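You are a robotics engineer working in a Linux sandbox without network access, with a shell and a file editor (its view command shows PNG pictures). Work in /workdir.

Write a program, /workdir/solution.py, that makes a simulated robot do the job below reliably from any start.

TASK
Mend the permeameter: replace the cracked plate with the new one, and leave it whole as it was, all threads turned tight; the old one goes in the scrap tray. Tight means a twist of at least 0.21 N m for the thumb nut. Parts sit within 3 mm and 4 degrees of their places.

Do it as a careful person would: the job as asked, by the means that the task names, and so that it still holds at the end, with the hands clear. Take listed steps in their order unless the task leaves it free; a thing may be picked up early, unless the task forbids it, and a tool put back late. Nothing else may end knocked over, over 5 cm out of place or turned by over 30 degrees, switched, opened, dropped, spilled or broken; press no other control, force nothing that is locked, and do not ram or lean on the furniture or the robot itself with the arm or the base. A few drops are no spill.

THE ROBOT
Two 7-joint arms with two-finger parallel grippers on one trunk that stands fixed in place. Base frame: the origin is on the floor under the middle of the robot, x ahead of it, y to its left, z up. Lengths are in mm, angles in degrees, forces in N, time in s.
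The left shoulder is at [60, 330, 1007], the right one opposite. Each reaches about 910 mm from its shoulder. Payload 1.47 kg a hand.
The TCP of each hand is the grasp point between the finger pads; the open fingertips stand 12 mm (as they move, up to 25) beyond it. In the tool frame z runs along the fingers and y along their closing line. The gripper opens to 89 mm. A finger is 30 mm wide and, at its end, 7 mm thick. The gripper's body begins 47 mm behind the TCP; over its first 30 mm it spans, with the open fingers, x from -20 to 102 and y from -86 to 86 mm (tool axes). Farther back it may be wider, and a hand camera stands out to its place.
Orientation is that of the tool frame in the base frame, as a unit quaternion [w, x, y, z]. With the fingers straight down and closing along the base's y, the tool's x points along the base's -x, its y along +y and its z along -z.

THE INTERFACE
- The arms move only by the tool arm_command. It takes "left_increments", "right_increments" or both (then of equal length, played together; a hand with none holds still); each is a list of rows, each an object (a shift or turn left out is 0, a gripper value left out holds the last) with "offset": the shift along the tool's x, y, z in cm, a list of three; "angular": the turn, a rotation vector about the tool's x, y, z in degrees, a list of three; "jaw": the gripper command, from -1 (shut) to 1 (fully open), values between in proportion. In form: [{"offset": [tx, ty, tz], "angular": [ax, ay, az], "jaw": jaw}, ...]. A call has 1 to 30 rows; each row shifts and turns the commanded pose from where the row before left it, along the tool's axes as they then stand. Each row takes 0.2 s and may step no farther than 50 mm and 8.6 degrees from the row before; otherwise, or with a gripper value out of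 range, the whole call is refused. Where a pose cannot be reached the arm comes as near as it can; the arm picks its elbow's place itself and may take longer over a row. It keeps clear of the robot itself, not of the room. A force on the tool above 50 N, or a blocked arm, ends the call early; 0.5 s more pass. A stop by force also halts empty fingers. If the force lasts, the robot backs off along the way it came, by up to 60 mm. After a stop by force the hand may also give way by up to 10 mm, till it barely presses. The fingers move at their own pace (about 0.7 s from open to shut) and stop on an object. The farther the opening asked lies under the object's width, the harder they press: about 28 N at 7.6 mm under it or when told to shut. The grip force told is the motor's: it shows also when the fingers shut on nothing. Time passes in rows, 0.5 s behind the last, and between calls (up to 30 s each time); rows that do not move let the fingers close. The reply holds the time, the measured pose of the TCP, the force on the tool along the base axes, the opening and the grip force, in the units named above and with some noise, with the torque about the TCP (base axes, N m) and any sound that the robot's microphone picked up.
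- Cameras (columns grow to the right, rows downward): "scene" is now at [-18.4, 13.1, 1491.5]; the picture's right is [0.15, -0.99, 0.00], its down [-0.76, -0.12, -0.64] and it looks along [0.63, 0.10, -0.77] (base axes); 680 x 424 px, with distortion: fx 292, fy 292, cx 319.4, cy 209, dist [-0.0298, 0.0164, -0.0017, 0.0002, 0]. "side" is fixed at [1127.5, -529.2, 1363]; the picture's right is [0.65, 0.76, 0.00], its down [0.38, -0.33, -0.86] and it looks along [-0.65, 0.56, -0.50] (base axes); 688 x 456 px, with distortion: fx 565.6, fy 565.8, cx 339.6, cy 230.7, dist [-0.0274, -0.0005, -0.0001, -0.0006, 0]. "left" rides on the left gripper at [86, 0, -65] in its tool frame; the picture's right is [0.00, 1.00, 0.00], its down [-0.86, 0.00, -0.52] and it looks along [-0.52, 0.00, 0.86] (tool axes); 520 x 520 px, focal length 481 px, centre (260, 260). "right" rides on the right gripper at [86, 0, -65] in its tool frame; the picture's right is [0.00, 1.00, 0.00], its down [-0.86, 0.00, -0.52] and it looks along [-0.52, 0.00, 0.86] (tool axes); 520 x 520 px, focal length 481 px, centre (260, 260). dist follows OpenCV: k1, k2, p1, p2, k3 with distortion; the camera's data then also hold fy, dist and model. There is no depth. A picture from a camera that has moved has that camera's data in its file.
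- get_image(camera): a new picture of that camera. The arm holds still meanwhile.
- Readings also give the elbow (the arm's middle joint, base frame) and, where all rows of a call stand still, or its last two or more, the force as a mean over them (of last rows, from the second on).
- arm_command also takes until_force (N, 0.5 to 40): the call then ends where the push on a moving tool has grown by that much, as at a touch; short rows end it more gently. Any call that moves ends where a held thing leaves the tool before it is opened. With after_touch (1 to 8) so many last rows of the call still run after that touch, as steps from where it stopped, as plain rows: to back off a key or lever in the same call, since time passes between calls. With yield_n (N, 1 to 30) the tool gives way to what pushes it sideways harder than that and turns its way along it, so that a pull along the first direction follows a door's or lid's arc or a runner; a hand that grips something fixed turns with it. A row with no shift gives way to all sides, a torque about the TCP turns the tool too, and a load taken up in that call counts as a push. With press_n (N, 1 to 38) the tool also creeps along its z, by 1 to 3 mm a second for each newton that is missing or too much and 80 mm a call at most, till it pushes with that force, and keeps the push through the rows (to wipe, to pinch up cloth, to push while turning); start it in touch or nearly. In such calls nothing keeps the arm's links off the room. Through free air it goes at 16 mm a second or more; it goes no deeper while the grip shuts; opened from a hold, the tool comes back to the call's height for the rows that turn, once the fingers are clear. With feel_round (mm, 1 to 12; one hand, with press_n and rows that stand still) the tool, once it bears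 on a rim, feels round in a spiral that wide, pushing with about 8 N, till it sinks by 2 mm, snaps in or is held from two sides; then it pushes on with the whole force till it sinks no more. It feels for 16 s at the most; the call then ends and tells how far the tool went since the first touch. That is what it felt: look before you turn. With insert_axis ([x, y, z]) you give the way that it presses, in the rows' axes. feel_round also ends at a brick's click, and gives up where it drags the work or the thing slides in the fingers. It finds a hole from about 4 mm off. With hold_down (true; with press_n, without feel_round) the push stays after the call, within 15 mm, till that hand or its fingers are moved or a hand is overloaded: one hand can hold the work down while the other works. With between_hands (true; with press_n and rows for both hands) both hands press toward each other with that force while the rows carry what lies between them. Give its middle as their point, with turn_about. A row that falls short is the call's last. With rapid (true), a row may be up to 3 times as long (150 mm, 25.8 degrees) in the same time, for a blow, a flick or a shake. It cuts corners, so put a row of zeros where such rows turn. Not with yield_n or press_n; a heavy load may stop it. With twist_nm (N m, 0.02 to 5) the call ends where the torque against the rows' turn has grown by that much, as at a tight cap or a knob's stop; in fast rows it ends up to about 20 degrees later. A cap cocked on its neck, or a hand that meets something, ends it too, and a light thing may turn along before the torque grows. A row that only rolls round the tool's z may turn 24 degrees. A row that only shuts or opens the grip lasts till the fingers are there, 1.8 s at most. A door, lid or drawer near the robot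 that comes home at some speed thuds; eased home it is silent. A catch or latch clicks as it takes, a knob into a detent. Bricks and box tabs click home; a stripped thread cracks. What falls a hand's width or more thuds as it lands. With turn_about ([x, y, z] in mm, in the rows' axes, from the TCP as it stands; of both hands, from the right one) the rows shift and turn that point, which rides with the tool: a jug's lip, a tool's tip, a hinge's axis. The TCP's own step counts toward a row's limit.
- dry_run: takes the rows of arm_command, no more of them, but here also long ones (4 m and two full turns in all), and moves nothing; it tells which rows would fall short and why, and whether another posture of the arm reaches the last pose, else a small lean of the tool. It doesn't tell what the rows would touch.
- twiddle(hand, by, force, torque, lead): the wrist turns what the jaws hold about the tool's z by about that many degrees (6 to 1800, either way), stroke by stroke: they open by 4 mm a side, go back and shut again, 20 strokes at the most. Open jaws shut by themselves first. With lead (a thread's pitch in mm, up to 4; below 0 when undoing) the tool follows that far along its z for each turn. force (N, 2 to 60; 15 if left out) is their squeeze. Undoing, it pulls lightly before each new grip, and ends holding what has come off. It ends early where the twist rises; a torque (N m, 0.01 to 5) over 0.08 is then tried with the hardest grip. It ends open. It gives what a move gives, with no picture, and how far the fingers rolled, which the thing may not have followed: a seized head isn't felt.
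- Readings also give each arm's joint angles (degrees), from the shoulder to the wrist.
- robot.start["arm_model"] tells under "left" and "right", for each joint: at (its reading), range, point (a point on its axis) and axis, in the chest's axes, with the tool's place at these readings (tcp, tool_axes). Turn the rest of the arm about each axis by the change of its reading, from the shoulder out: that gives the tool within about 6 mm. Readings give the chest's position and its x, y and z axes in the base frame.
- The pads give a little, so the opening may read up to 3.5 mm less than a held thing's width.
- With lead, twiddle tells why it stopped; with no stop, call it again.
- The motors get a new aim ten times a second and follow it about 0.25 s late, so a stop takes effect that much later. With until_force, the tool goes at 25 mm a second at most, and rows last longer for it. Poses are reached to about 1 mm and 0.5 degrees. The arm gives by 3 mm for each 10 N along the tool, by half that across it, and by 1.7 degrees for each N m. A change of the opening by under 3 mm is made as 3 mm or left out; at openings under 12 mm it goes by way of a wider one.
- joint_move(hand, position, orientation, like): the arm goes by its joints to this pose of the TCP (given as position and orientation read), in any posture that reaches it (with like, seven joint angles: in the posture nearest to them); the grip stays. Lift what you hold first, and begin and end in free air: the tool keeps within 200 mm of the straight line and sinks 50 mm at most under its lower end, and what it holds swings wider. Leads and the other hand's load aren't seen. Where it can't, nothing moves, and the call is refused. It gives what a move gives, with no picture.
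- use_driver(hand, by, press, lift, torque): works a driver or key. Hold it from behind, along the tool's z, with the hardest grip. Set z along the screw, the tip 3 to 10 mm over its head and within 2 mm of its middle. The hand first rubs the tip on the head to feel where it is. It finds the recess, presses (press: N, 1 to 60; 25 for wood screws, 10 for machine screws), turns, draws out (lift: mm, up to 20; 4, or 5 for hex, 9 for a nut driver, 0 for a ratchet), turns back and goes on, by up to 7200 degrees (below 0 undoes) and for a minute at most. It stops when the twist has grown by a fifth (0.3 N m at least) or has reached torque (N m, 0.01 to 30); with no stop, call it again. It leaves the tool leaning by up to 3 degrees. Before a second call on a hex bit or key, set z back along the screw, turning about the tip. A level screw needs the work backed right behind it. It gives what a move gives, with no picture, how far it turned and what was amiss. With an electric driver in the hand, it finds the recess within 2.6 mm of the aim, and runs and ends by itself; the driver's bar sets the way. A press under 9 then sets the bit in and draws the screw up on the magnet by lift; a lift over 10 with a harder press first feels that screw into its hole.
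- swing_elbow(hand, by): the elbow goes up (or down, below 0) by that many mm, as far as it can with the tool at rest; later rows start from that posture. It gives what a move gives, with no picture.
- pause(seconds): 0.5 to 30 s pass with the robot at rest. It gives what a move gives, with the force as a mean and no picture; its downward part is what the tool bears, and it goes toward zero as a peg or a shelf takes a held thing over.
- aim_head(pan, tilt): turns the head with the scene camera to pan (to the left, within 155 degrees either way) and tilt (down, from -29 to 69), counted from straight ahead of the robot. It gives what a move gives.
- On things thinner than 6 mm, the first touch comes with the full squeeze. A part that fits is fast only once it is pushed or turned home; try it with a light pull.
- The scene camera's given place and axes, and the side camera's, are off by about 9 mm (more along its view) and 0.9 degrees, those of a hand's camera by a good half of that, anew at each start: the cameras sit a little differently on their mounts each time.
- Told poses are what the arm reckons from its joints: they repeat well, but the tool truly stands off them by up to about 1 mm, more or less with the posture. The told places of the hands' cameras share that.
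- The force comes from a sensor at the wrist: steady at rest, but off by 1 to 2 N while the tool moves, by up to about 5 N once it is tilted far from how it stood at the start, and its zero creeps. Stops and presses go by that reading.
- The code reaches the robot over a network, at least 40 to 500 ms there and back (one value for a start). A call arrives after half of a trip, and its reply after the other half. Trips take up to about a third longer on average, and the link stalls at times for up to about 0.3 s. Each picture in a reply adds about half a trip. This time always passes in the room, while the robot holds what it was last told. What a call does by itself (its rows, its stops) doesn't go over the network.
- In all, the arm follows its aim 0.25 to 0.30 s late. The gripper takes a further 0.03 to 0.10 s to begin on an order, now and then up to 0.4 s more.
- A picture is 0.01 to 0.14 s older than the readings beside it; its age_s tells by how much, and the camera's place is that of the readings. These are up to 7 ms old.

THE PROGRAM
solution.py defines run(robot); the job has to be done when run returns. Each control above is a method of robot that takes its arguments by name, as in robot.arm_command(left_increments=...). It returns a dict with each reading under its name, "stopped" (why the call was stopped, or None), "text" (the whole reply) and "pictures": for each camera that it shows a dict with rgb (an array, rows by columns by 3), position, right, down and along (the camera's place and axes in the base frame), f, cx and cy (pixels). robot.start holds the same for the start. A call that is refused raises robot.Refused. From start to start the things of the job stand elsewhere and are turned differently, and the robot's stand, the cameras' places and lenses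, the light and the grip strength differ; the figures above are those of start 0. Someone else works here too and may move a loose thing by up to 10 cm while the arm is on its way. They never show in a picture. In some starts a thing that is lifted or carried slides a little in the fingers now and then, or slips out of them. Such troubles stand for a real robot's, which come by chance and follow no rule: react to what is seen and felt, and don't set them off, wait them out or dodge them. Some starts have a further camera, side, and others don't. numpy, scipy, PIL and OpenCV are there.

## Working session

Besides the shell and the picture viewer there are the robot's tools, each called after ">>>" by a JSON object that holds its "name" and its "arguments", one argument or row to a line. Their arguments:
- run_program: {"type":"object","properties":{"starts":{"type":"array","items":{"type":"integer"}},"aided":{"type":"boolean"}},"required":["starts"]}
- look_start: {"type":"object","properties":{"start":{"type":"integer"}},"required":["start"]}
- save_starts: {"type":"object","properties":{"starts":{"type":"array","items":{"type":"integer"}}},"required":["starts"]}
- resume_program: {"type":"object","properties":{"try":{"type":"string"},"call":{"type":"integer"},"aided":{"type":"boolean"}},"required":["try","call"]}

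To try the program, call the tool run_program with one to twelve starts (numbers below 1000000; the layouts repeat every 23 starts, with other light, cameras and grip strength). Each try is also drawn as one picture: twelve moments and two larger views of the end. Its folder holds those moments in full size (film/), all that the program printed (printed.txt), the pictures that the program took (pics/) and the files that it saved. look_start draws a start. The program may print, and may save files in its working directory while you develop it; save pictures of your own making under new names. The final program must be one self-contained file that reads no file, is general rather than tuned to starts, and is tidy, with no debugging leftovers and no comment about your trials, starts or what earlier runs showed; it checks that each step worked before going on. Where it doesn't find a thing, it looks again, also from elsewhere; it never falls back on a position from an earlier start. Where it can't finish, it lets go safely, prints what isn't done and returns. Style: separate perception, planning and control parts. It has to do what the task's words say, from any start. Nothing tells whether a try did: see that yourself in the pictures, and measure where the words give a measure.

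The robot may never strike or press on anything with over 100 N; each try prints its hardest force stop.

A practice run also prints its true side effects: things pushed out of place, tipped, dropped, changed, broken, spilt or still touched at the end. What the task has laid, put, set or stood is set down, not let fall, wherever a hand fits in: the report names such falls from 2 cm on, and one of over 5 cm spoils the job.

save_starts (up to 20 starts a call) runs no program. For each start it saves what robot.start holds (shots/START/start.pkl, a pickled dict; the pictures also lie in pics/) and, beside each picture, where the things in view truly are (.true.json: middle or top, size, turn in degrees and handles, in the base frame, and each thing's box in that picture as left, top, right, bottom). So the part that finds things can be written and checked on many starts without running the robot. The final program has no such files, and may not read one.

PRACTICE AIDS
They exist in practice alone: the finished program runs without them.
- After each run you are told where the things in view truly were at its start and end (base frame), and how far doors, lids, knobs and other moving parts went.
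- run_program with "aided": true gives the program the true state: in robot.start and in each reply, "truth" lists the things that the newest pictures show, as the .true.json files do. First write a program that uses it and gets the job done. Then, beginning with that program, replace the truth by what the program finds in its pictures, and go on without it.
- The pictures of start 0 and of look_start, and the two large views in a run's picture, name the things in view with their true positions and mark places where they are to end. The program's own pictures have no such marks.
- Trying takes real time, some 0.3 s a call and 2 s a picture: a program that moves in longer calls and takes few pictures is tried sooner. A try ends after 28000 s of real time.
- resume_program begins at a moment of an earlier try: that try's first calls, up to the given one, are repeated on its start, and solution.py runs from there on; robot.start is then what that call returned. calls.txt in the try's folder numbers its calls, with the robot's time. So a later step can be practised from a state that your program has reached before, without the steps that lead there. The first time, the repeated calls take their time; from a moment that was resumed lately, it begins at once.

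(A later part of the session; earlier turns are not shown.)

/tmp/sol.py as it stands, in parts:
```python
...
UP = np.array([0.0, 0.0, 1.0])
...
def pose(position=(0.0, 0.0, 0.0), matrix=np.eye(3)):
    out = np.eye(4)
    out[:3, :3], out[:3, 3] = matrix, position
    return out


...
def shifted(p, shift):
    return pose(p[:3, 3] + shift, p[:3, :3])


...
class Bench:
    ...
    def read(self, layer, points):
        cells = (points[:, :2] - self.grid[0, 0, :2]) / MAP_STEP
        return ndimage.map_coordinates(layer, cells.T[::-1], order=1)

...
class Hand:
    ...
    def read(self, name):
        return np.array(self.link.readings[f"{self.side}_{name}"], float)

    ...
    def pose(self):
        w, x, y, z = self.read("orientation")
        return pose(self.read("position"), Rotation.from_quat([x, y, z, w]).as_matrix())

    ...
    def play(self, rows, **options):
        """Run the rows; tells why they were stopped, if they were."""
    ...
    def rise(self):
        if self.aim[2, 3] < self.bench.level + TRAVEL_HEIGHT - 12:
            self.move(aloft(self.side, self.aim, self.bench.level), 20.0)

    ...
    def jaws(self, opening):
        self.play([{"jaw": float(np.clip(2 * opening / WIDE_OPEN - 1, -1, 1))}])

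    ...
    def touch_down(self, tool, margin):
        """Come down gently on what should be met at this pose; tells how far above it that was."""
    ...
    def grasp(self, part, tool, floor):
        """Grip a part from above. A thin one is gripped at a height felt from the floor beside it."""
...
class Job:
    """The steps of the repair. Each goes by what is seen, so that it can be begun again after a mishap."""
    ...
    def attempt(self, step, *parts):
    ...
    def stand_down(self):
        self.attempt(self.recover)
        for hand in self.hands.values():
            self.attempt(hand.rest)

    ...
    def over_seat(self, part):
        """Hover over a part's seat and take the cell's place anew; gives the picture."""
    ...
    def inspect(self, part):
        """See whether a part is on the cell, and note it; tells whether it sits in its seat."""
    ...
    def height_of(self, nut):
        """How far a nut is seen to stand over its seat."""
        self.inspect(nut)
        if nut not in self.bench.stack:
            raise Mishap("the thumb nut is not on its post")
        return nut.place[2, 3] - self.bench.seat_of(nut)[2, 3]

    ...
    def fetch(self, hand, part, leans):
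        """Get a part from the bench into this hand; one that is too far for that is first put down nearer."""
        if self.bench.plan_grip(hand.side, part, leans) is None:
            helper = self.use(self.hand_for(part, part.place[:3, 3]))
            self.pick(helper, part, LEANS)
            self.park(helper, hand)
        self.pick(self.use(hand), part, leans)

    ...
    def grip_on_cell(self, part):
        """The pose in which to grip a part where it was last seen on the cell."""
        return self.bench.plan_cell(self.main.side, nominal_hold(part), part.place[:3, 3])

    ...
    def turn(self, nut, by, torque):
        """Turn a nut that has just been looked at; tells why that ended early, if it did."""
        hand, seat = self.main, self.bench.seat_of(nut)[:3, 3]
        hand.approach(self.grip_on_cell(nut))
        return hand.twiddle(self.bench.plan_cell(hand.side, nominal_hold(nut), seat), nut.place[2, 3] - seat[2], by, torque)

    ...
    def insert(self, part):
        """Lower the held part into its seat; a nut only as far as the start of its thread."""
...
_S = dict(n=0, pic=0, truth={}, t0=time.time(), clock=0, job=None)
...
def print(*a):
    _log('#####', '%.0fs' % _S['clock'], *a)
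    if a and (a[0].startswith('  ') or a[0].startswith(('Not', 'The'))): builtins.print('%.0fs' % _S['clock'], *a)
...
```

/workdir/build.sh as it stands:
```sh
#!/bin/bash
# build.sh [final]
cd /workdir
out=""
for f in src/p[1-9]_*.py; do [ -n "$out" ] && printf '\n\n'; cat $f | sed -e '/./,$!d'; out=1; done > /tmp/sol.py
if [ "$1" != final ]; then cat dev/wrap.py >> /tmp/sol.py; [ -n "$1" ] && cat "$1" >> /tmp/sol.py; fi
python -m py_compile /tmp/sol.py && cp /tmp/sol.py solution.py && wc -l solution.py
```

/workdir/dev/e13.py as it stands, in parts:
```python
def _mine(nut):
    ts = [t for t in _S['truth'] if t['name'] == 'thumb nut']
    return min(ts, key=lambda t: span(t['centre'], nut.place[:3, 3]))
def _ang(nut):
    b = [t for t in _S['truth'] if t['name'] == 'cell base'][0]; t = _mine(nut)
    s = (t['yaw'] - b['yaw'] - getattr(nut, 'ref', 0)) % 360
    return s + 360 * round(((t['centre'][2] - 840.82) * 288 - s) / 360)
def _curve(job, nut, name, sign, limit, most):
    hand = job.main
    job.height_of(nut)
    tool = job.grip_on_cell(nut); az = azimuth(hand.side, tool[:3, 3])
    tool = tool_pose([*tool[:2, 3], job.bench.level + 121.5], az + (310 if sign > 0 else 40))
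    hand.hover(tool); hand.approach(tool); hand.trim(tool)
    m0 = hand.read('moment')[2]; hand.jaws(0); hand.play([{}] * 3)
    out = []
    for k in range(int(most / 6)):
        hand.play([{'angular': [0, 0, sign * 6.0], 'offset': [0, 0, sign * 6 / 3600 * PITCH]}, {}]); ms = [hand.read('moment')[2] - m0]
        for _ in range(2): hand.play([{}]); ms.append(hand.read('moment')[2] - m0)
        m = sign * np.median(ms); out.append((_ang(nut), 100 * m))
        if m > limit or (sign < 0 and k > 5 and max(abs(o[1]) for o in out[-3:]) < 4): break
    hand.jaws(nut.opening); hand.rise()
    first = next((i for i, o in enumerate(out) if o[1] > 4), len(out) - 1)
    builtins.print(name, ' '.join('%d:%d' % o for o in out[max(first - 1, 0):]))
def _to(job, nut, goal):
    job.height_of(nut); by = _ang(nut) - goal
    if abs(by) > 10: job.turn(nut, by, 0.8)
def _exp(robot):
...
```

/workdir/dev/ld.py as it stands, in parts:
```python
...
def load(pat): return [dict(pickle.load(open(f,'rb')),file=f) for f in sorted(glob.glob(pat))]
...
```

>>> {"name": "run_program", "arguments": {
  "starts": [2,3,8,9,13,4],
  "aided": true
}}

```text
start 2: the program ran to its end; ended at 1352 s after 539 calls; force stops 0; side effects: none; picture: runs/022_start2/film.png
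truly, at the start (base frame, mm): cell base middle [636.0, 80.0, 795.0], turned -91.0 degrees; new plate middle [547.0, -64.0, 744.0], turned -99.0 degrees; brass soil ring middle [636.0, 90.0, 791.0], turned -91.0 degrees; cell head middle [636.0, 90.0, 832.0], turned -91.0 degrees; thumb nut middle [637.0, 140.0, 841.0], turned -91.0 degrees; thumb nut middle [635.0, 40.0, 841.0], turned -91.0 degrees; cracked plate middle [636.0, 90.0, 766.0], turned -91.0 degrees; scrap top [760.0, -170.0, 744.0], turned -90.0 degrees
truly, at the end (base frame, mm): cell base middle [634.0, 80.0, 795.0], turned -92.0 degrees; new plate middle [547.0, -64.0, 744.0], turned -99.0 degrees; brass soil ring middle [635.0, 90.0, 791.0], turned -92.0 degrees; cell head middle [634.0, 90.0, 832.0], turned -92.0 degrees; thumb nut middle [637.0, 140.0, 841.0], turned 107.0 degrees; thumb nut middle [633.0, 40.0, 841.0], turned 27.0 degrees; cracked plate middle [635.0, 90.0, 766.0], turned -92.0 degrees; scrap top [760.0, -170.0, 744.0], turned -90.0 degrees
715s   the fingers closed to 16 mm, not on the thumb nut
A 318.0
B+ 23:3 17:12 11:20 5:25 -1:23 -2:38 -2:32 -2:17 -2:9 -2:9 -2:46
B- 4:27 10:16 16:13 22:5 28:1 34:1 40:3
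A+ 18:3 13:16 8:21 4:22 4:10 4:-2 1:23 -1:69
B+ 24:1 19:8 14:3 11:15 6:24 0:25 -2:61
A+ 0:27 0:18 0:1 0:39 -1:61
A- 5:26 11:17 17:6 23:5 29:1 35:1 41:-1
B- 4:28 10:22 16:12 22:6 28:1 35:1 41:1
calls 539 sim 1351.9 real 1585

start 3: the program ran to its end; ended at 1224 s after 380 calls; force stops 0; side effects: none; picture: runs/022_start3/film.png
truly, at the start (base frame, mm): cell base middle [618.0, 212.0, 795.0], turned -137.0 degrees; new plate middle [754.0, -89.0, 744.0], turned 98.0 degrees; brass soil ring middle [625.0, 219.0, 791.0], turned -137.0 degrees; cell head middle [625.0, 219.0, 832.0], turned -137.0 degrees; thumb nut middle [661.0, 253.0, 841.0], turned -137.0 degrees; thumb nut middle [589.0, 185.0, 841.0], turned -137.0 degrees; cracked plate middle [625.0, 219.0, 766.0], turned -137.0 degrees; scrap top [582.0, -129.0, 744.0], turned 98.0 degrees; scrap tray middle [582.0, -129.0, 754.0], turned 98.0 degrees
truly, at the end (base frame, mm): cell base middle [618.0, 212.0, 795.0], turned -137.0 degrees; new plate middle [754.0, -89.0, 744.0], turned 98.0 degrees; brass soil ring middle [625.0, 219.0, 791.0], turned -137.0 degrees; cell head middle [625.0, 219.0, 832.0], turned -137.0 degrees; thumb nut middle [661.0, 253.0, 841.0], turned -37.0 degrees; thumb nut middle [588.0, 185.0, 841.0], turned -97.0 degrees; cracked plate middle [625.0, 219.0, 766.0], turned -137.0 degrees; scrap top [582.0, -129.0, 744.0], turned 98.0 degrees
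A+ 30:3 24:6 18:13 12:17 6:25 0:27
B+ 27:4 21:8 15:14 9:20 4:25 -1:62
A+ -2:57
A- 2:28 8:15 14:11 20:5 25:-1 31:0 37:-1
B- 5:26 11:21 17:7 23:7 29:1 35:3 41:3
calls 380 sim 1223.9 real 1409

start 8: the program ran to its end; ended at 1358 s after 556 calls; force stops 0; side effects: none; picture: runs/022_start8/film.png
truly, at the start (base frame, mm): cell base middle [632.0, 91.0, 795.0], turned -80.0 degrees; new plate middle [764.0, 86.0, 744.0], turned 149.0 degrees; brass soil ring middle [630.0, 101.0, 791.0], turned -80.0 degrees; cell head middle [630.0, 101.0, 832.0], turned -80.0 degrees; thumb nut middle [621.0, 150.0, 841.0], turned -80.0 degrees; thumb nut middle [639.0, 52.0, 841.0], turned -80.0 degrees; cracked plate middle [630.0, 101.0, 766.0], turned -80.0 degrees; scrap top [760.0, -170.0, 744.0], turned -90.0 degrees; scrap tray middle [760.0, -170.0, 754.0], turned -90.0 degrees
truly, at the end (base frame, mm): cell base middle [632.0, 92.0, 795.0], turned -81.0 degrees; new plate middle [764.0, 86.0, 744.0], turned 149.0 degrees; brass soil ring middle [631.0, 102.0, 791.0], turned -83.0 degrees; cell head middle [630.0, 102.0, 832.0], turned -80.0 degrees; thumb nut middle [622.0, 151.0, 841.0], turned 159.0 degrees; thumb nut middle [638.0, 52.0, 841.0], turned 119.0 degrees; cracked plate middle [630.0, 101.0, 766.0], turned -81.0 degrees; scrap top [760.0, -170.0, 744.0], turned -90.0 degrees
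A 322.0
B+ 28:1 22:9 16:13 10:17 5:27 -1:27 -1:43
B- 4:25 10:16 17:15 23:7 29:4 35:4 42:3 48:4 54:4 60:3 66:4 72:3 78:3 85:4 91:4 97:5 103:5 109:3 115:5 121:3
A+ 25:3 18:9 13:14 13:6 11:15 5:21 -1:20 -3:60
B+ 38:2 32:5 26:4 20:10 14:18 8:25 2:30 -2:72
A+ -3:14 -3:8 -2:38 -2:59
A- 4:18 10:16 16:10 22:6 28:3 34:3 40:0
B- 5:28 11:22 17:12 24:6 30:2 36:0 42:2
calls 556 sim 1357.7 real 1658

start 9: the program ran to its end; ended at 1140 s after 416 calls; force stops 0; side effects: none; picture: runs/022_start9/film.png
truly, at the start (base frame, mm): cell base middle [601.0, 147.0, 795.0], turned -124.0 degrees; new plate middle [763.0, 97.0, 744.0], turned -19.0 degrees; brass soil ring middle [606.0, 156.0, 791.0], turned -124.0 degrees; cell head middle [606.0, 156.0, 832.0], turned -124.0 degrees; thumb nut middle [634.0, 197.0, 841.0], turned -124.0 degrees; thumb nut middle [579.0, 114.0, 841.0], turned -124.0 degrees; cracked plate middle [606.0, 156.0, 766.0], turned -124.0 degrees; scrap top [670.0, -63.0, 744.0], turned 93.0 degrees; scrap tray middle [670.0, -63.0, 754.0], turned 93.0 degrees
truly, at the end (base frame, mm): cell base middle [601.0, 148.0, 795.0], turned -123.0 degrees; new plate middle [763.0, 97.0, 744.0], turned -19.0 degrees; brass soil ring middle [606.0, 157.0, 791.0], turned -123.0 degrees; cell head middle [606.0, 157.0, 832.0], turned -123.0 degrees; thumb nut middle [634.0, 198.0, 841.0], turned -61.0 degrees; thumb nut middle [579.0, 114.0, 841.0], turned -21.0 degrees; cracked plate middle [606.0, 156.0, 766.0], turned -123.0 degrees; scrap top [670.0, -63.0, 744.0], turned 93.0 degrees
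A+ 23:4 17:11 12:11 9:8 10:4 6:25 0:21 -1:68
B+ 24:0 18:6 14:6 12:16 7:16 1:25 -2:63
A+ -1:21 -1:8 -1:27 -2:65
A- 4:28 10:20 16:14 23:6 29:1 35:1 41:1
B- 4:23 9:19 15:13 22:7 28:3 34:0 40:3
calls 416 sim 1140.3 real 1329

start 13: the program ran to its end; ended at 1156 s after 399 calls; force stops 0; side effects: none; picture: runs/022_start13/film.png
truly, at the start (base frame, mm): cell base middle [662.0, 151.0, 795.0], turned -101.0 degrees; new plate middle [605.0, -35.0, 744.0], turned -70.0 degrees; brass soil ring middle [664.0, 161.0, 791.0], turned -101.0 degrees; cell head middle [664.0, 161.0, 832.0], turned -101.0 degrees; thumb nut middle [674.0, 210.0, 841.0], turned -101.0 degrees; thumb nut middle [654.0, 112.0, 841.0], turned -101.0 degrees; cracked plate middle [664.0, 161.0, 766.0], turned -101.0 degrees; scrap top [760.0, -170.0, 744.0], turned -90.0 degrees
truly, at the end (base frame, mm): cell base middle [661.0, 151.0, 795.0], turned -101.0 degrees; new plate middle [605.0, -35.0, 744.0], turned -70.0 degrees; brass soil ring middle [663.0, 161.0, 791.0], turned -101.0 degrees; cell head middle [663.0, 161.0, 832.0], turned -101.0 degrees; thumb nut middle [673.0, 210.0, 841.0], turned 131.0 degrees; thumb nut middle [654.0, 112.0, 841.0], turned 51.0 degrees; cracked plate middle [663.0, 161.0, 766.0], turned -101.0 degrees; scrap top [760.0, -170.0, 744.0], turned -90.0 degrees
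A+ 26:-1 20:10 14:18 8:20 2:21 -2:66
B+ 31:1 25:6 19:10 14:16 8:22 2:27 -1:30 -1:19 -1:7 -1:22 -1:62
A+ -2:7 -2:61
A- 4:29 10:22 16:11 22:6 28:-1 34:2 40:1
B- -1:15 -1:5 1:19 6:23 12:17 19:10 25:0 30:-1 36:0
calls 399 sim 1156.3 real 1346

start 4: the program ran to its end; ended at 1169 s after 413 calls; force stops 0; side effects: none; picture: runs/022_start4/film.png
truly, at the start (base frame, mm): cell base middle [670.0, 10.0, 795.0], turned -129.0 degrees; new plate middle [818.0, 59.0, 744.0], turned -9.0 degrees; brass soil ring middle [676.0, 17.0, 791.0], turned -129.0 degrees; cell head middle [676.0, 17.0, 832.0], turned -129.0 degrees; thumb nut middle [707.0, 56.0, 841.0], turned -129.0 degrees; thumb nut middle [645.0, -22.0, 841.0], turned -129.0 degrees; cracked plate middle [676.0, 17.0, 766.0], turned -129.0 degrees; scrap top [656.0, -240.0, 744.0], turned 10.0 degrees; scrap tray middle [656.0, -240.0, 754.0], turned 10.0 degrees
truly, at the end (base frame, mm): cell base middle [671.0, 11.0, 795.0], turned -132.0 degrees; new plate middle [818.0, 59.0, 744.0], turned -9.0 degrees; brass soil ring middle [678.0, 19.0, 791.0], turned -132.0 degrees; cell head middle [678.0, 19.0, 832.0], turned -132.0 degrees; thumb nut middle [712.0, 55.0, 841.0], turned -96.0 degrees; thumb nut middle [644.0, -19.0, 841.0], turned -110.0 degrees; cracked plate middle [678.0, 18.0, 766.0], turned -132.0 degrees; scrap top [656.0, -240.0, 744.0], turned 10.0 degrees
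A+ 25:2 20:10 13:13 8:18 2:25 -1:33
B+ 29:1 24:6 18:15 12:20 7:26 1:26 -1:73
A+ -2:50 -2:40 -2:29 -2:21 -2:5 -2:9 -2:65
A- -2:12 4:23 10:11 16:14 22:3 28:2 35:0
B- 5:30 11:19 18:13 24:9 31:3 37:2 43:2
calls 413 sim 1168.8 real 1386
```

```bash
cd /workdir && python - <<'E'
s=open('dev/e13.py').read()
a,b=s.split("def _exp(robot):")
b='''
    job = Job(robot); bench = job.bench; A, B = bench.nuts
    c = [t for t in robot.start['truth'] if t['name'] == 'cell base'][0]['centre']
    mode = {636: 0, 618: 1, 632: 2, 601: 3, 662: 0, 670: 1, 713: 0, 682: 3}[int(c[0])]
    builtins.print('mode', mode)
    job.attempt(job.survey); job.attempt(job.draw_near)
    off = [[bench.head, bench.ring], [bench.head], [bench.head, bench.ring], [bench.head, bench.ring, bench.old_plate]][mode]
    for part in bench.nuts + off: job.attempt(job.take_off, part)
    if mode == 0: job.attempt(job.scrap, bench.old_plate); job.attempt(job.put_on, bench.new_plate)
    for part in off[::-1]: job.attempt(job.put_on, part)
    def on(nut):
        job.over_seat(nut); job.fetch(job.main, nut, [0]); job.insert(nut); job.height_of(nut)
        nut.ref = _mine(nut)['yaw'] - [t for t in _S['truth'] if t['name'] == 'cell base'][0]['yaw']
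        job.turn(nut, 1840, 0.08)
    for nut in bench.nuts: job.attempt(on, nut)
    _to(job, B, 60); job.height_of(A); builtins.print('A', _ang(A))
    _curve(job, B, 'B+', 1, 0.4, 240); _curve(job, B, 'B-', -1, 9, 120)
    _to(job, B, 50); _to(job, A, 50)
    _curve(job, A, 'A+', 1, 0.25, 200); _curve(job, B, 'B+', 1, 0.5, 200); _curve(job, A, 'A+', 1, 0.5, 60)
    _curve(job, A, 'A-', -1, 9, 150); _curve(job, B, 'B-', -1, 9, 150)
    job.stand_down()
_run = _exp
'''
open('dev/e14.py','w').write(a+"def _exp(robot):"+b)
E
./build.sh dev/e14.py
```

```text
1691 solution.py
```

>>> {"name": "run_program", "arguments": {
  "starts": [2,3,8,9,13,5],
  "aided": true
}}

```text
start 2: the program ran to its end; ended at 1837 s after 845 calls; force stops 0; side effects: none; picture: runs/023_start2/film.png
truly, at the start (base frame, mm): cell base middle [636.0, 80.0, 795.0], turned -91.0 degrees; new plate middle [547.0, -64.0, 744.0], turned -99.0 degrees; brass soil ring middle [636.0, 90.0, 791.0], turned -91.0 degrees; cell head middle [636.0, 90.0, 832.0], turned -91.0 degrees; thumb nut middle [637.0, 140.0, 841.0], turned -91.0 degrees; thumb nut middle [635.0, 40.0, 841.0], turned -91.0 degrees; cracked plate middle [636.0, 90.0, 766.0], turned -91.0 degrees; scrap top [760.0, -170.0, 744.0], turned -90.0 degrees
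truly, at the end (base frame, mm): cell base middle [676.0, 62.0, 795.0], turned -169.0 degrees; new plate middle [686.0, 63.0, 766.0], turned 153.0 degrees; brass soil ring middle [686.0, 63.0, 791.0], turned -173.0 degrees; cell head middle [686.0, 63.0, 832.0], turned -169.0 degrees; thumb nut middle [735.0, 73.0, 841.0], turned 2.0 degrees; thumb nut middle [637.0, 54.0, 841.0], turned 2.0 degrees; cracked plate middle [761.0, -172.0, 748.0], turned -47.0 degrees; scrap top [760.0, -170.0, 744.0], turned -90.0 degrees; scrap tray middle [760.0, -170.0, 754.0], turned -90.0 degrees; cell leaflet middle [1009.0, -5.0, 873.0], turned -85.0 degrees
mode 0
712s   the fingers closed to 38 mm, not on the new plate
A 318.0
B+ -54:2 -60:5 -66:7 -72:7 -78:8 -84:9 -90:12 -95:12 -101:14 -104:14 -106:15 -108:16 -109:7 -109:0 -110:15 -115:21 -121:24 -125:33 -127:26 231:23 228:26 226:24
B- 229:11 -128:1 -126:2 -124:7 -122:7 -121:1 -121:-15 -118:6 -113:9 -107:7 -101:8 -95:5 -89:5 -83:5 -77:6 -71:5 -65:4 -59:3 -53:-1 -47:0
A+ 2:3 -2:27
B+ -2:0 -4:13 -9:6 -14:10 -19:21 -25:24 -31:33 -36:49 -41:47 -41:26 -41:9 -42:22 -43:20 -44:4 -45:27 -45:41 -46:38 -47:48 -48:41 -48:35 -49:26 -49:28 -49:20 -50:22 -49:26
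, A, 'A+', 1, 0.25, 200); _curve(job, B, 'B+', 1, 0.5, 200); _curve(job, A, 'A+', 1, 0.5, 60)
                                                                           ~~~~~~^^^^^^^^^^^^^^^^^^^^^^^^^^
  File "solution.py", line 1656, in _curve
    hand.hover(tool); hand.approach(tool); hand.trim(tool)
                      ~~~~~~~~~~~~~^^^^^^
  File "solution.py", line 996, in approach
    if self.feel(target, 4.0, TOUCH + 1.5):
       ~~~~~~~~~^^^^^^^^^^^^^^^^^^^^^^^^^^
  File "solution.py", line 993, in feel
    return self.play(rows_through(way(self.side, self.roll, [self.aim, target], step, 8.0), step), until_force=force) is not None
           ~~~~~~~~~^^^^^^^^^^^^^^^^^^^^^^^^^^^^^^^^^^^^^^^^^^^^^^^^^^^^^^^^^^^^^^^^^^^^^^^^^^^^^^^^^^^^^^^^^^^^^^^^^
  File "solution.py", line 975, in play
    raise OutOfReach("a pose was out of reach")
<run_path>.OutOfReach: a pose was out of reach

calls 845 sim 1837.4 real 2311

start 3: the program ran to its end; ended at 1476 s after 555 calls; force stops 0; side effects: none; picture: runs/023_start3/film.png
truly, at the start (base frame, mm): cell base middle [618.0, 212.0, 795.0], turned -137.0 degrees; new plate middle [754.0, -89.0, 744.0], turned 98.0 degrees; brass soil ring middle [625.0, 219.0, 791.0], turned -137.0 degrees; cell head middle [625.0, 219.0, 832.0], turned -137.0 degrees; thumb nut middle [661.0, 253.0, 841.0], turned -137.0 degrees; thumb nut middle [589.0, 185.0, 841.0], turned -137.0 degrees; cracked plate middle [625.0, 219.0, 766.0], turned -137.0 degrees; scrap top [582.0, -129.0, 744.0], turned 98.0 degrees; scrap tray middle [582.0, -129.0, 754.0], turned 98.0 degrees
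truly, at the end (base frame, mm): cell base middle [616.0, 210.0, 795.0], turned -142.0 degrees; new plate middle [754.0, -89.0, 744.0], turned 98.0 degrees; brass soil ring middle [624.0, 217.0, 791.0], turned -142.0 degrees; cell head middle [624.0, 218.0, 832.0], turned -142.0 degrees; thumb nut middle [663.0, 248.0, 841.0], turned -39.0 degrees; thumb nut middle [585.0, 186.0, 841.0], turned -39.0 degrees; cracked plate middle [624.0, 217.0, 766.0], turned -142.0 degrees; scrap top [582.0, -129.0, 744.0], turned 98.0 degrees
mode 1
A 323.0
B+ 24:1 18:6 12:11 8:13 8:6 6:25 0:19 -2:52
B- -1:7 -1:4 4:22 10:12 16:11 22:5 28:0 34:1 40:1
A+ 24:2 18:11 12:14 6:20 0:23 -2:43
B+ 27:1 20:10 15:15 9:24 3:26 -2:52
A+ -3:50 -3:46 -3:37 -3:27 -3:21 -3:9 -3:8 -2:53
A- 3:28 9:19 15:16 21:7 28:2 34:1 40:2
B- -1:-2 2:23 8:19 14:3 20:5 26:1 32:1 38:1
calls 555 sim 1475.4 real 1717

start 8: the program ran to its end; ended at 1441 s after 584 calls; force stops 0; side effects: none; picture: runs/023_start8/film.png
truly, at the start (base frame, mm): cell base middle [632.0, 91.0, 795.0], turned -80.0 degrees; new plate middle [764.0, 86.0, 744.0], turned 149.0 degrees; brass soil ring middle [630.0, 101.0, 791.0], turned -80.0 degrees; cell head middle [630.0, 101.0, 832.0], turned -80.0 degrees; thumb nut middle [621.0, 150.0, 841.0], turned -80.0 degrees; thumb nut middle [639.0, 52.0, 841.0], turned -80.0 degrees; cracked plate middle [630.0, 101.0, 766.0], turned -80.0 degrees; scrap top [760.0, -170.0, 744.0], turned -90.0 degrees; scrap tray middle [760.0, -170.0, 754.0], turned -90.0 degrees
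truly, at the end (base frame, mm): cell base middle [632.0, 92.0, 795.0], turned -80.0 degrees; new plate middle [764.0, 86.0, 744.0], turned 149.0 degrees; brass soil ring middle [631.0, 102.0, 791.0], turned -81.0 degrees; cell head middle [630.0, 102.0, 832.0], turned -80.0 degrees; thumb nut middle [622.0, 151.0, 841.0], turned 160.0 degrees; thumb nut middle [639.0, 52.0, 841.0], turned 121.0 degrees; cracked plate middle [630.0, 101.0, 766.0], turned -80.0 degrees; scrap top [760.0, -170.0, 744.0], turned -90.0 degrees
mode 2
A 323.0
B+ 28:2 22:8 16:15 10:17 4:27 -2:42
B- 4:27 11:20 17:12 23:6 30:3 37:3 43:3
A+ 24:0 19:6 14:12 14:-3 10:18 5:17 -2:24 -3:57
B+ 22:4 17:10 11:20 6:23 0:26 -2:70
A+ -3:18 -3:6 -3:53
A- 3:25 8:20 15:15 20:6 27:1 33:1 39:0
B- 4:26 10:20 16:14 23:7 29:1 36:2 42:3
calls 584 sim 1440.7 real 1684

start 9: the program ran to its end; ended at 1471 s after 679 calls; force stops 0; side effects: none; picture: runs/023_start9/film.png
truly, at the start (base frame, mm): cell base middle [601.0, 147.0, 795.0], turned -124.0 degrees; new plate middle [763.0, 97.0, 744.0], turned -19.0 degrees; brass soil ring middle [606.0, 156.0, 791.0], turned -124.0 degrees; cell head middle [606.0, 156.0, 832.0], turned -124.0 degrees; thumb nut middle [634.0, 197.0, 841.0], turned -124.0 degrees; thumb nut middle [579.0, 114.0, 841.0], turned -124.0 degrees; cracked plate middle [606.0, 156.0, 766.0], turned -124.0 degrees; scrap top [670.0, -63.0, 744.0], turned 93.0 degrees; scrap tray middle [670.0, -63.0, 754.0], turned 93.0 degrees
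truly, at the end (base frame, mm): cell base middle [601.0, 148.0, 795.0], turned -127.0 degrees; new plate middle [763.0, 97.0, 744.0], turned -19.0 degrees; brass soil ring middle [608.0, 157.0, 791.0], turned -129.0 degrees; cell head middle [607.0, 157.0, 832.0], turned -128.0 degrees; thumb nut middle [637.0, 196.0, 841.0], turned -88.0 degrees; thumb nut middle [577.0, 117.0, 841.0], turned -25.0 degrees; cracked plate middle [606.0, 156.0, 766.0], turned -67.0 degrees; scrap top [670.0, -63.0, 744.0], turned 93.0 degrees
mode 3
A 319.0
B+ 28:2 22:6 16:12 10:16 4:28 -2:30 -1:78
B- 4:26 10:18 17:12 22:5 29:1 35:0 41:0
A+ 27:3 21:8 15:14 9:25 3:28
B+ 29:2 23:6 17:11 11:18 5:28 1:23 2:6 2:1 0:25 -2:62
A+ 15:13 9:18 3:28 -1:28 -1:18 -1:11 -1:-7 -1:59
A- 4:28 10:20 16:15 23:5 28:3 34:0 41:0
B- 4:26 10:21 15:12 21:9 28:1 34:3 40:3
calls 679 sim 1471.4 real 1654

start 13: the program ran to its end; ended at 1806 s after 947 calls; force stops 0; side effects: none; picture: runs/023_start13/film.png
truly, at the start (base frame, mm): cell base middle [662.0, 151.0, 795.0], turned -101.0 degrees; new plate middle [605.0, -35.0, 744.0], turned -70.0 degrees; brass soil ring middle [664.0, 161.0, 791.0], turned -101.0 degrees; cell head middle [664.0, 161.0, 832.0], turned -101.0 degrees; thumb nut middle [674.0, 210.0, 841.0], turned -101.0 degrees; thumb nut middle [654.0, 112.0, 841.0], turned -101.0 degrees; cracked plate middle [664.0, 161.0, 766.0], turned -101.0 degrees; scrap top [760.0, -170.0, 744.0], turned -90.0 degrees
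truly, at the end (base frame, mm): cell base middle [676.0, 151.0, 795.0], turned -126.0 degrees; new plate middle [682.0, 160.0, 766.0], turned -162.0 degrees; brass soil ring middle [682.0, 160.0, 791.0], turned -125.0 degrees; cell head middle [682.0, 159.0, 832.0], turned -126.0 degrees; thumb nut middle [711.0, 199.0, 841.0], turned 165.0 degrees; thumb nut middle [653.0, 118.0, 841.0], turned -11.0 degrees; cracked plate middle [761.0, -169.0, 748.0], turned 7.0 degrees; scrap top [760.0, -170.0, 744.0], turned -90.0 degrees
mode 0
A 320.0
B+ -77:1 -81:6 -87:8 -93:10 -98:12 -104:13 -109:16 -114:19 -119:20 -125:20 -128:22 229:24 226:25 223:26 -138:25 -140:21 -141:26
B- -139:10 -137:8 225:9 226:2 227:1 228:-4 228:-4 -128:12 -122:10 -116:6 -110:8 -104:1 -98:6 -92:7 -86:6 -80:5 -74:6 -67:5 -61:4 -55:3
A+ 3:0 -1:18 -1:2 -1:44
B+ 14:0 8:5 2:5 -4:8 -10:13 -15:11 -21:25 -27:19 -32:23 -38:45 -43:44 -48:49 -49:35 -49:20 -50:27 -50:13 -50:19 -50:9 -50:-3 -50:57
A+ -1:19 -1:12 -1:-17 -1:44 -1:52
A- 0:14 0:5 0:2 1:13 6:19 12:16 18:8 24:4 30:12 36:0 42:6 48:7 54:0 60:0 66:8 72:6 78:3 84:1 90:3
B- -39:5 -32:5 -27:4 -20:3 -14:1 -8:3 -2:-2
calls 947 sim 1805.8 real 2371

start 5: the program ran to its end; ended at 1887 s after 779 calls; force stops 0; side effects: none; picture: runs/023_start5/film.png
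truly, at the start (base frame, mm): cell base middle [713.0, 177.0, 795.0], turned -132.0 degrees; new plate middle [663.0, -119.0, 744.0], turned 47.0 degrees; brass soil ring middle [720.0, 185.0, 791.0], turned -132.0 degrees; cell head middle [720.0, 185.0, 832.0], turned -132.0 degrees; thumb nut middle [754.0, 221.0, 841.0], turned -132.0 degrees; thumb nut middle [686.0, 148.0, 841.0], turned -132.0 degrees; cracked plate middle [720.0, 185.0, 766.0], turned -132.0 degrees; scrap top [810.0, -170.0, 744.0], turned -90.0 degrees
truly, at the end (base frame, mm): cell base middle [722.0, 183.0, 795.0], turned -144.0 degrees; new plate middle [731.0, 189.0, 766.0], turned 86.0 degrees; brass soil ring middle [731.0, 188.0, 791.0], turned -143.0 degrees; cell head middle [730.0, 189.0, 832.0], turned -144.0 degrees; thumb nut middle [771.0, 218.0, 841.0], turned -84.0 degrees; thumb nut middle [690.0, 160.0, 841.0], turned 164.0 degrees; cracked plate middle [813.0, -173.0, 748.0], turned 150.0 degrees; scrap top [810.0, -170.0, 744.0], turned -90.0 degrees; cell leaflet middle [1081.0, -8.0, 873.0], turned -103.0 degrees; scrap tray middle [810.0, -170.0, 754.0], turned -90.0 degrees
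mode 0
A 323.0
B+ -60:4 -67:8 -73:8 -79:9 -84:9 -90:11 -96:12 -102:12 -107:23 -111:16 -113:22 -114:12 -116:16 -116:14 244:3 241:20 236:24 231:31 227:31 222:36 219:32
B- -138:8 -136:6 -134:3 227:0 229:2 230:-5 -130:-6 -126:3 -121:6 -115:6 -109:2 -104:3 -97:10 -91:-3 -85:2 -79:3
A+ -1:3 -1:48
B+ -4:3 -10:10 -16:22 -21:3 -27:22 -33:35 -38:36 -44:35 -47:29 -50:32 -51:52
 'A+', 1, 0.5, 60)
                                                                           ~~~~~~^^^^^^^^^^^^^^^^^^^^^^^^^^
  File "solution.py", line 1656, in _curve
    hand.hover(tool); hand.approach(tool); hand.trim(tool)
                                           ~~~~~~~~~^^^^^^
  File "solution.py", line 1007, in trim
    self.move(self.aim @ pose(0.6 * shift, rot(0.6 * turn)))
    ~~~~~~~~~^^^^^^^^^^^^^^^^^^^^^^^^^^^^^^^^^^^^^^^^^^^^^^^
  File "solution.py", line 986, in move
    self.follow(way(self.side, self.roll, [self.aim, target], step, 8.0)[1:], step)
    ~~~~~~~~~~~^^^^^^^^^^^^^^^^^^^^^^^^^^^^^^^^^^^^^^^^^^^^^^^^^^^^^^^^^^^^^^^^^^^^
  File "solution.py", line 981, in follow
    stopped = self.play(rows_through([self.aim, *tools], step))
  File "solution.py", line 975, in play
    raise OutOfReach("a pose was out of reach")
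<run_path>.OutOfReach: a pose was out of reach

calls 779 sim 1887.1 real 2323
```

```bash
cd /workdir && grep -h -o "heard: [a-z ,]*" runs/02[0-3]*/log.txt runs/019*/log.txt | sort | uniq -c; python - <<'E'
import json
for t in json.load(open('/workdir/shots/2/pics/000_scene.true.json')) if isinstance(json.load(open('/workdir/shots/2/pics/000_scene.true.json')),list) else json.load(open('/workdir/shots/2/pics/000_scene.true.json')).values(): print(str(t)[:420])
s=open('dev/e13.py').read()
a,b=s.split("def _exp(robot):")
b='''
    job = Job(robot); bench = job.bench; A, B = bench.nuts
    c = [t for t in robot.start['truth'] if t['name'] == 'cell base'][0]['centre']
    mode = {636: 1, 618: 1, 632: 2, 601: 2, 662: 3, 670: 3, 713: 4, 682: 5}[int(c[0])]
    builtins.print('V', mode)
    job.attempt(job.survey); job.attempt(job.draw_near)
    for part in bench.nuts + [bench.head, bench.ring]: job.attempt(job.take_off, part)
    if mode == 5: job.attempt(job.take_off, bench.old_plate); job.attempt(job.put_on, bench.new_plate)
    else: job.attempt(job.scrap, bench.old_plate)
    if mode < 4: job.attempt(job.put_on, bench.new_plate)
    if mode < 3 or mode == 5:
        for part in (bench.ring, bench.head): job.attempt(job.put_on, part)
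    if mode == 2:
        hand = job.main; job.inspect(bench.head); hand.grasp(bench.head, job.grip_on_cell(bench.head), 0.0)
        hand.jaws(bench.head.opening); hand.touch_down(shifted(hand.aim, -1.5 * UP), 3.0); z = hand.pose[2, 3]
        hand.play([{}] * 10, press_n=30); builtins.print('pressed', hand.pose[2, 3] - z, hand.read('wrist_force')); hand.rise()
    def on(nut):
        job.over_seat(nut); job.fetch(job.main, nut, [0]); job.insert(nut); job.height_of(nut)
        nut.ref = _mine(nut)['yaw'] - [t for t in _S['truth'] if t['name'] == 'cell base'][0]['yaw']
        job.turn(nut, {1: 2070, 3: 2070, 4: 2070}.get(mode, 1840 if nut is A else 2070), 0.08)
    if mode in (3, 4):
        job.attempt(on, B); _curve(job, B, 'B+', 1, 0.35, 260); _curve(job, B, 'B-', -1, 9, 60)
    else:
        for nut in bench.nuts: job.attempt(on, nut)
        if mode == 1: _to(job, A, 42)
        job.height_of(A); builtins.print('A', _ang(A))
        _curve(job, B, 'B+', 1, 0.2, 200)
        if mode != 1: _to(job, B, 20); _to(job, A, 60)
        _curve(job, A, 'A+', 1, 0.35, 120); _curve(job, B, 'B+', 1, 0.35, 60)
        _curve(job, A, 'A-', -1, 9, 100); _curve(job, B, 'B-', -1, 9, 100)
    job.stand_down()
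_run = _exp
'''
a=a.replace("s + 360 * round(((t['centre'][2] - 840.82) * 288 - s) / 360)","s + 360 * round(((t['centre'][2] - 840.95) * 288 - s) / 360)").replace("o[1] > 4), len(out) - 1)","o[1] > 3), len(out) - 1)")
open('dev/e15.py','w').write(a+"def _exp(robot):"+b)
E
./build.sh dev/e15.py
```

```text
0.0
[{'name': 'cell base', 'centre': [636.0, 80.0, 795.0], 'size': [155.0, 90.0, 109.0], 'yaw': -91.0, 'tilt': 0, 'foot_top_z': [740.0, 849.0], 'box': [233, 196, 282, 234]}, {'name': 'new plate', 'centre': [547.0, -64.0, 744.0], 'size': [54.0, 54.0, 9.0], 'yaw': -99.0, 'tilt': 0, 'foot_top_z': [740.0, 749.0], 'box': [297, 229, 314, 244]}, {'name': 'brass soil ring', 'centre': [636.0, 90.0, 791.0], 'size': [54.0, 54.0, 40
1701 solution.py
```

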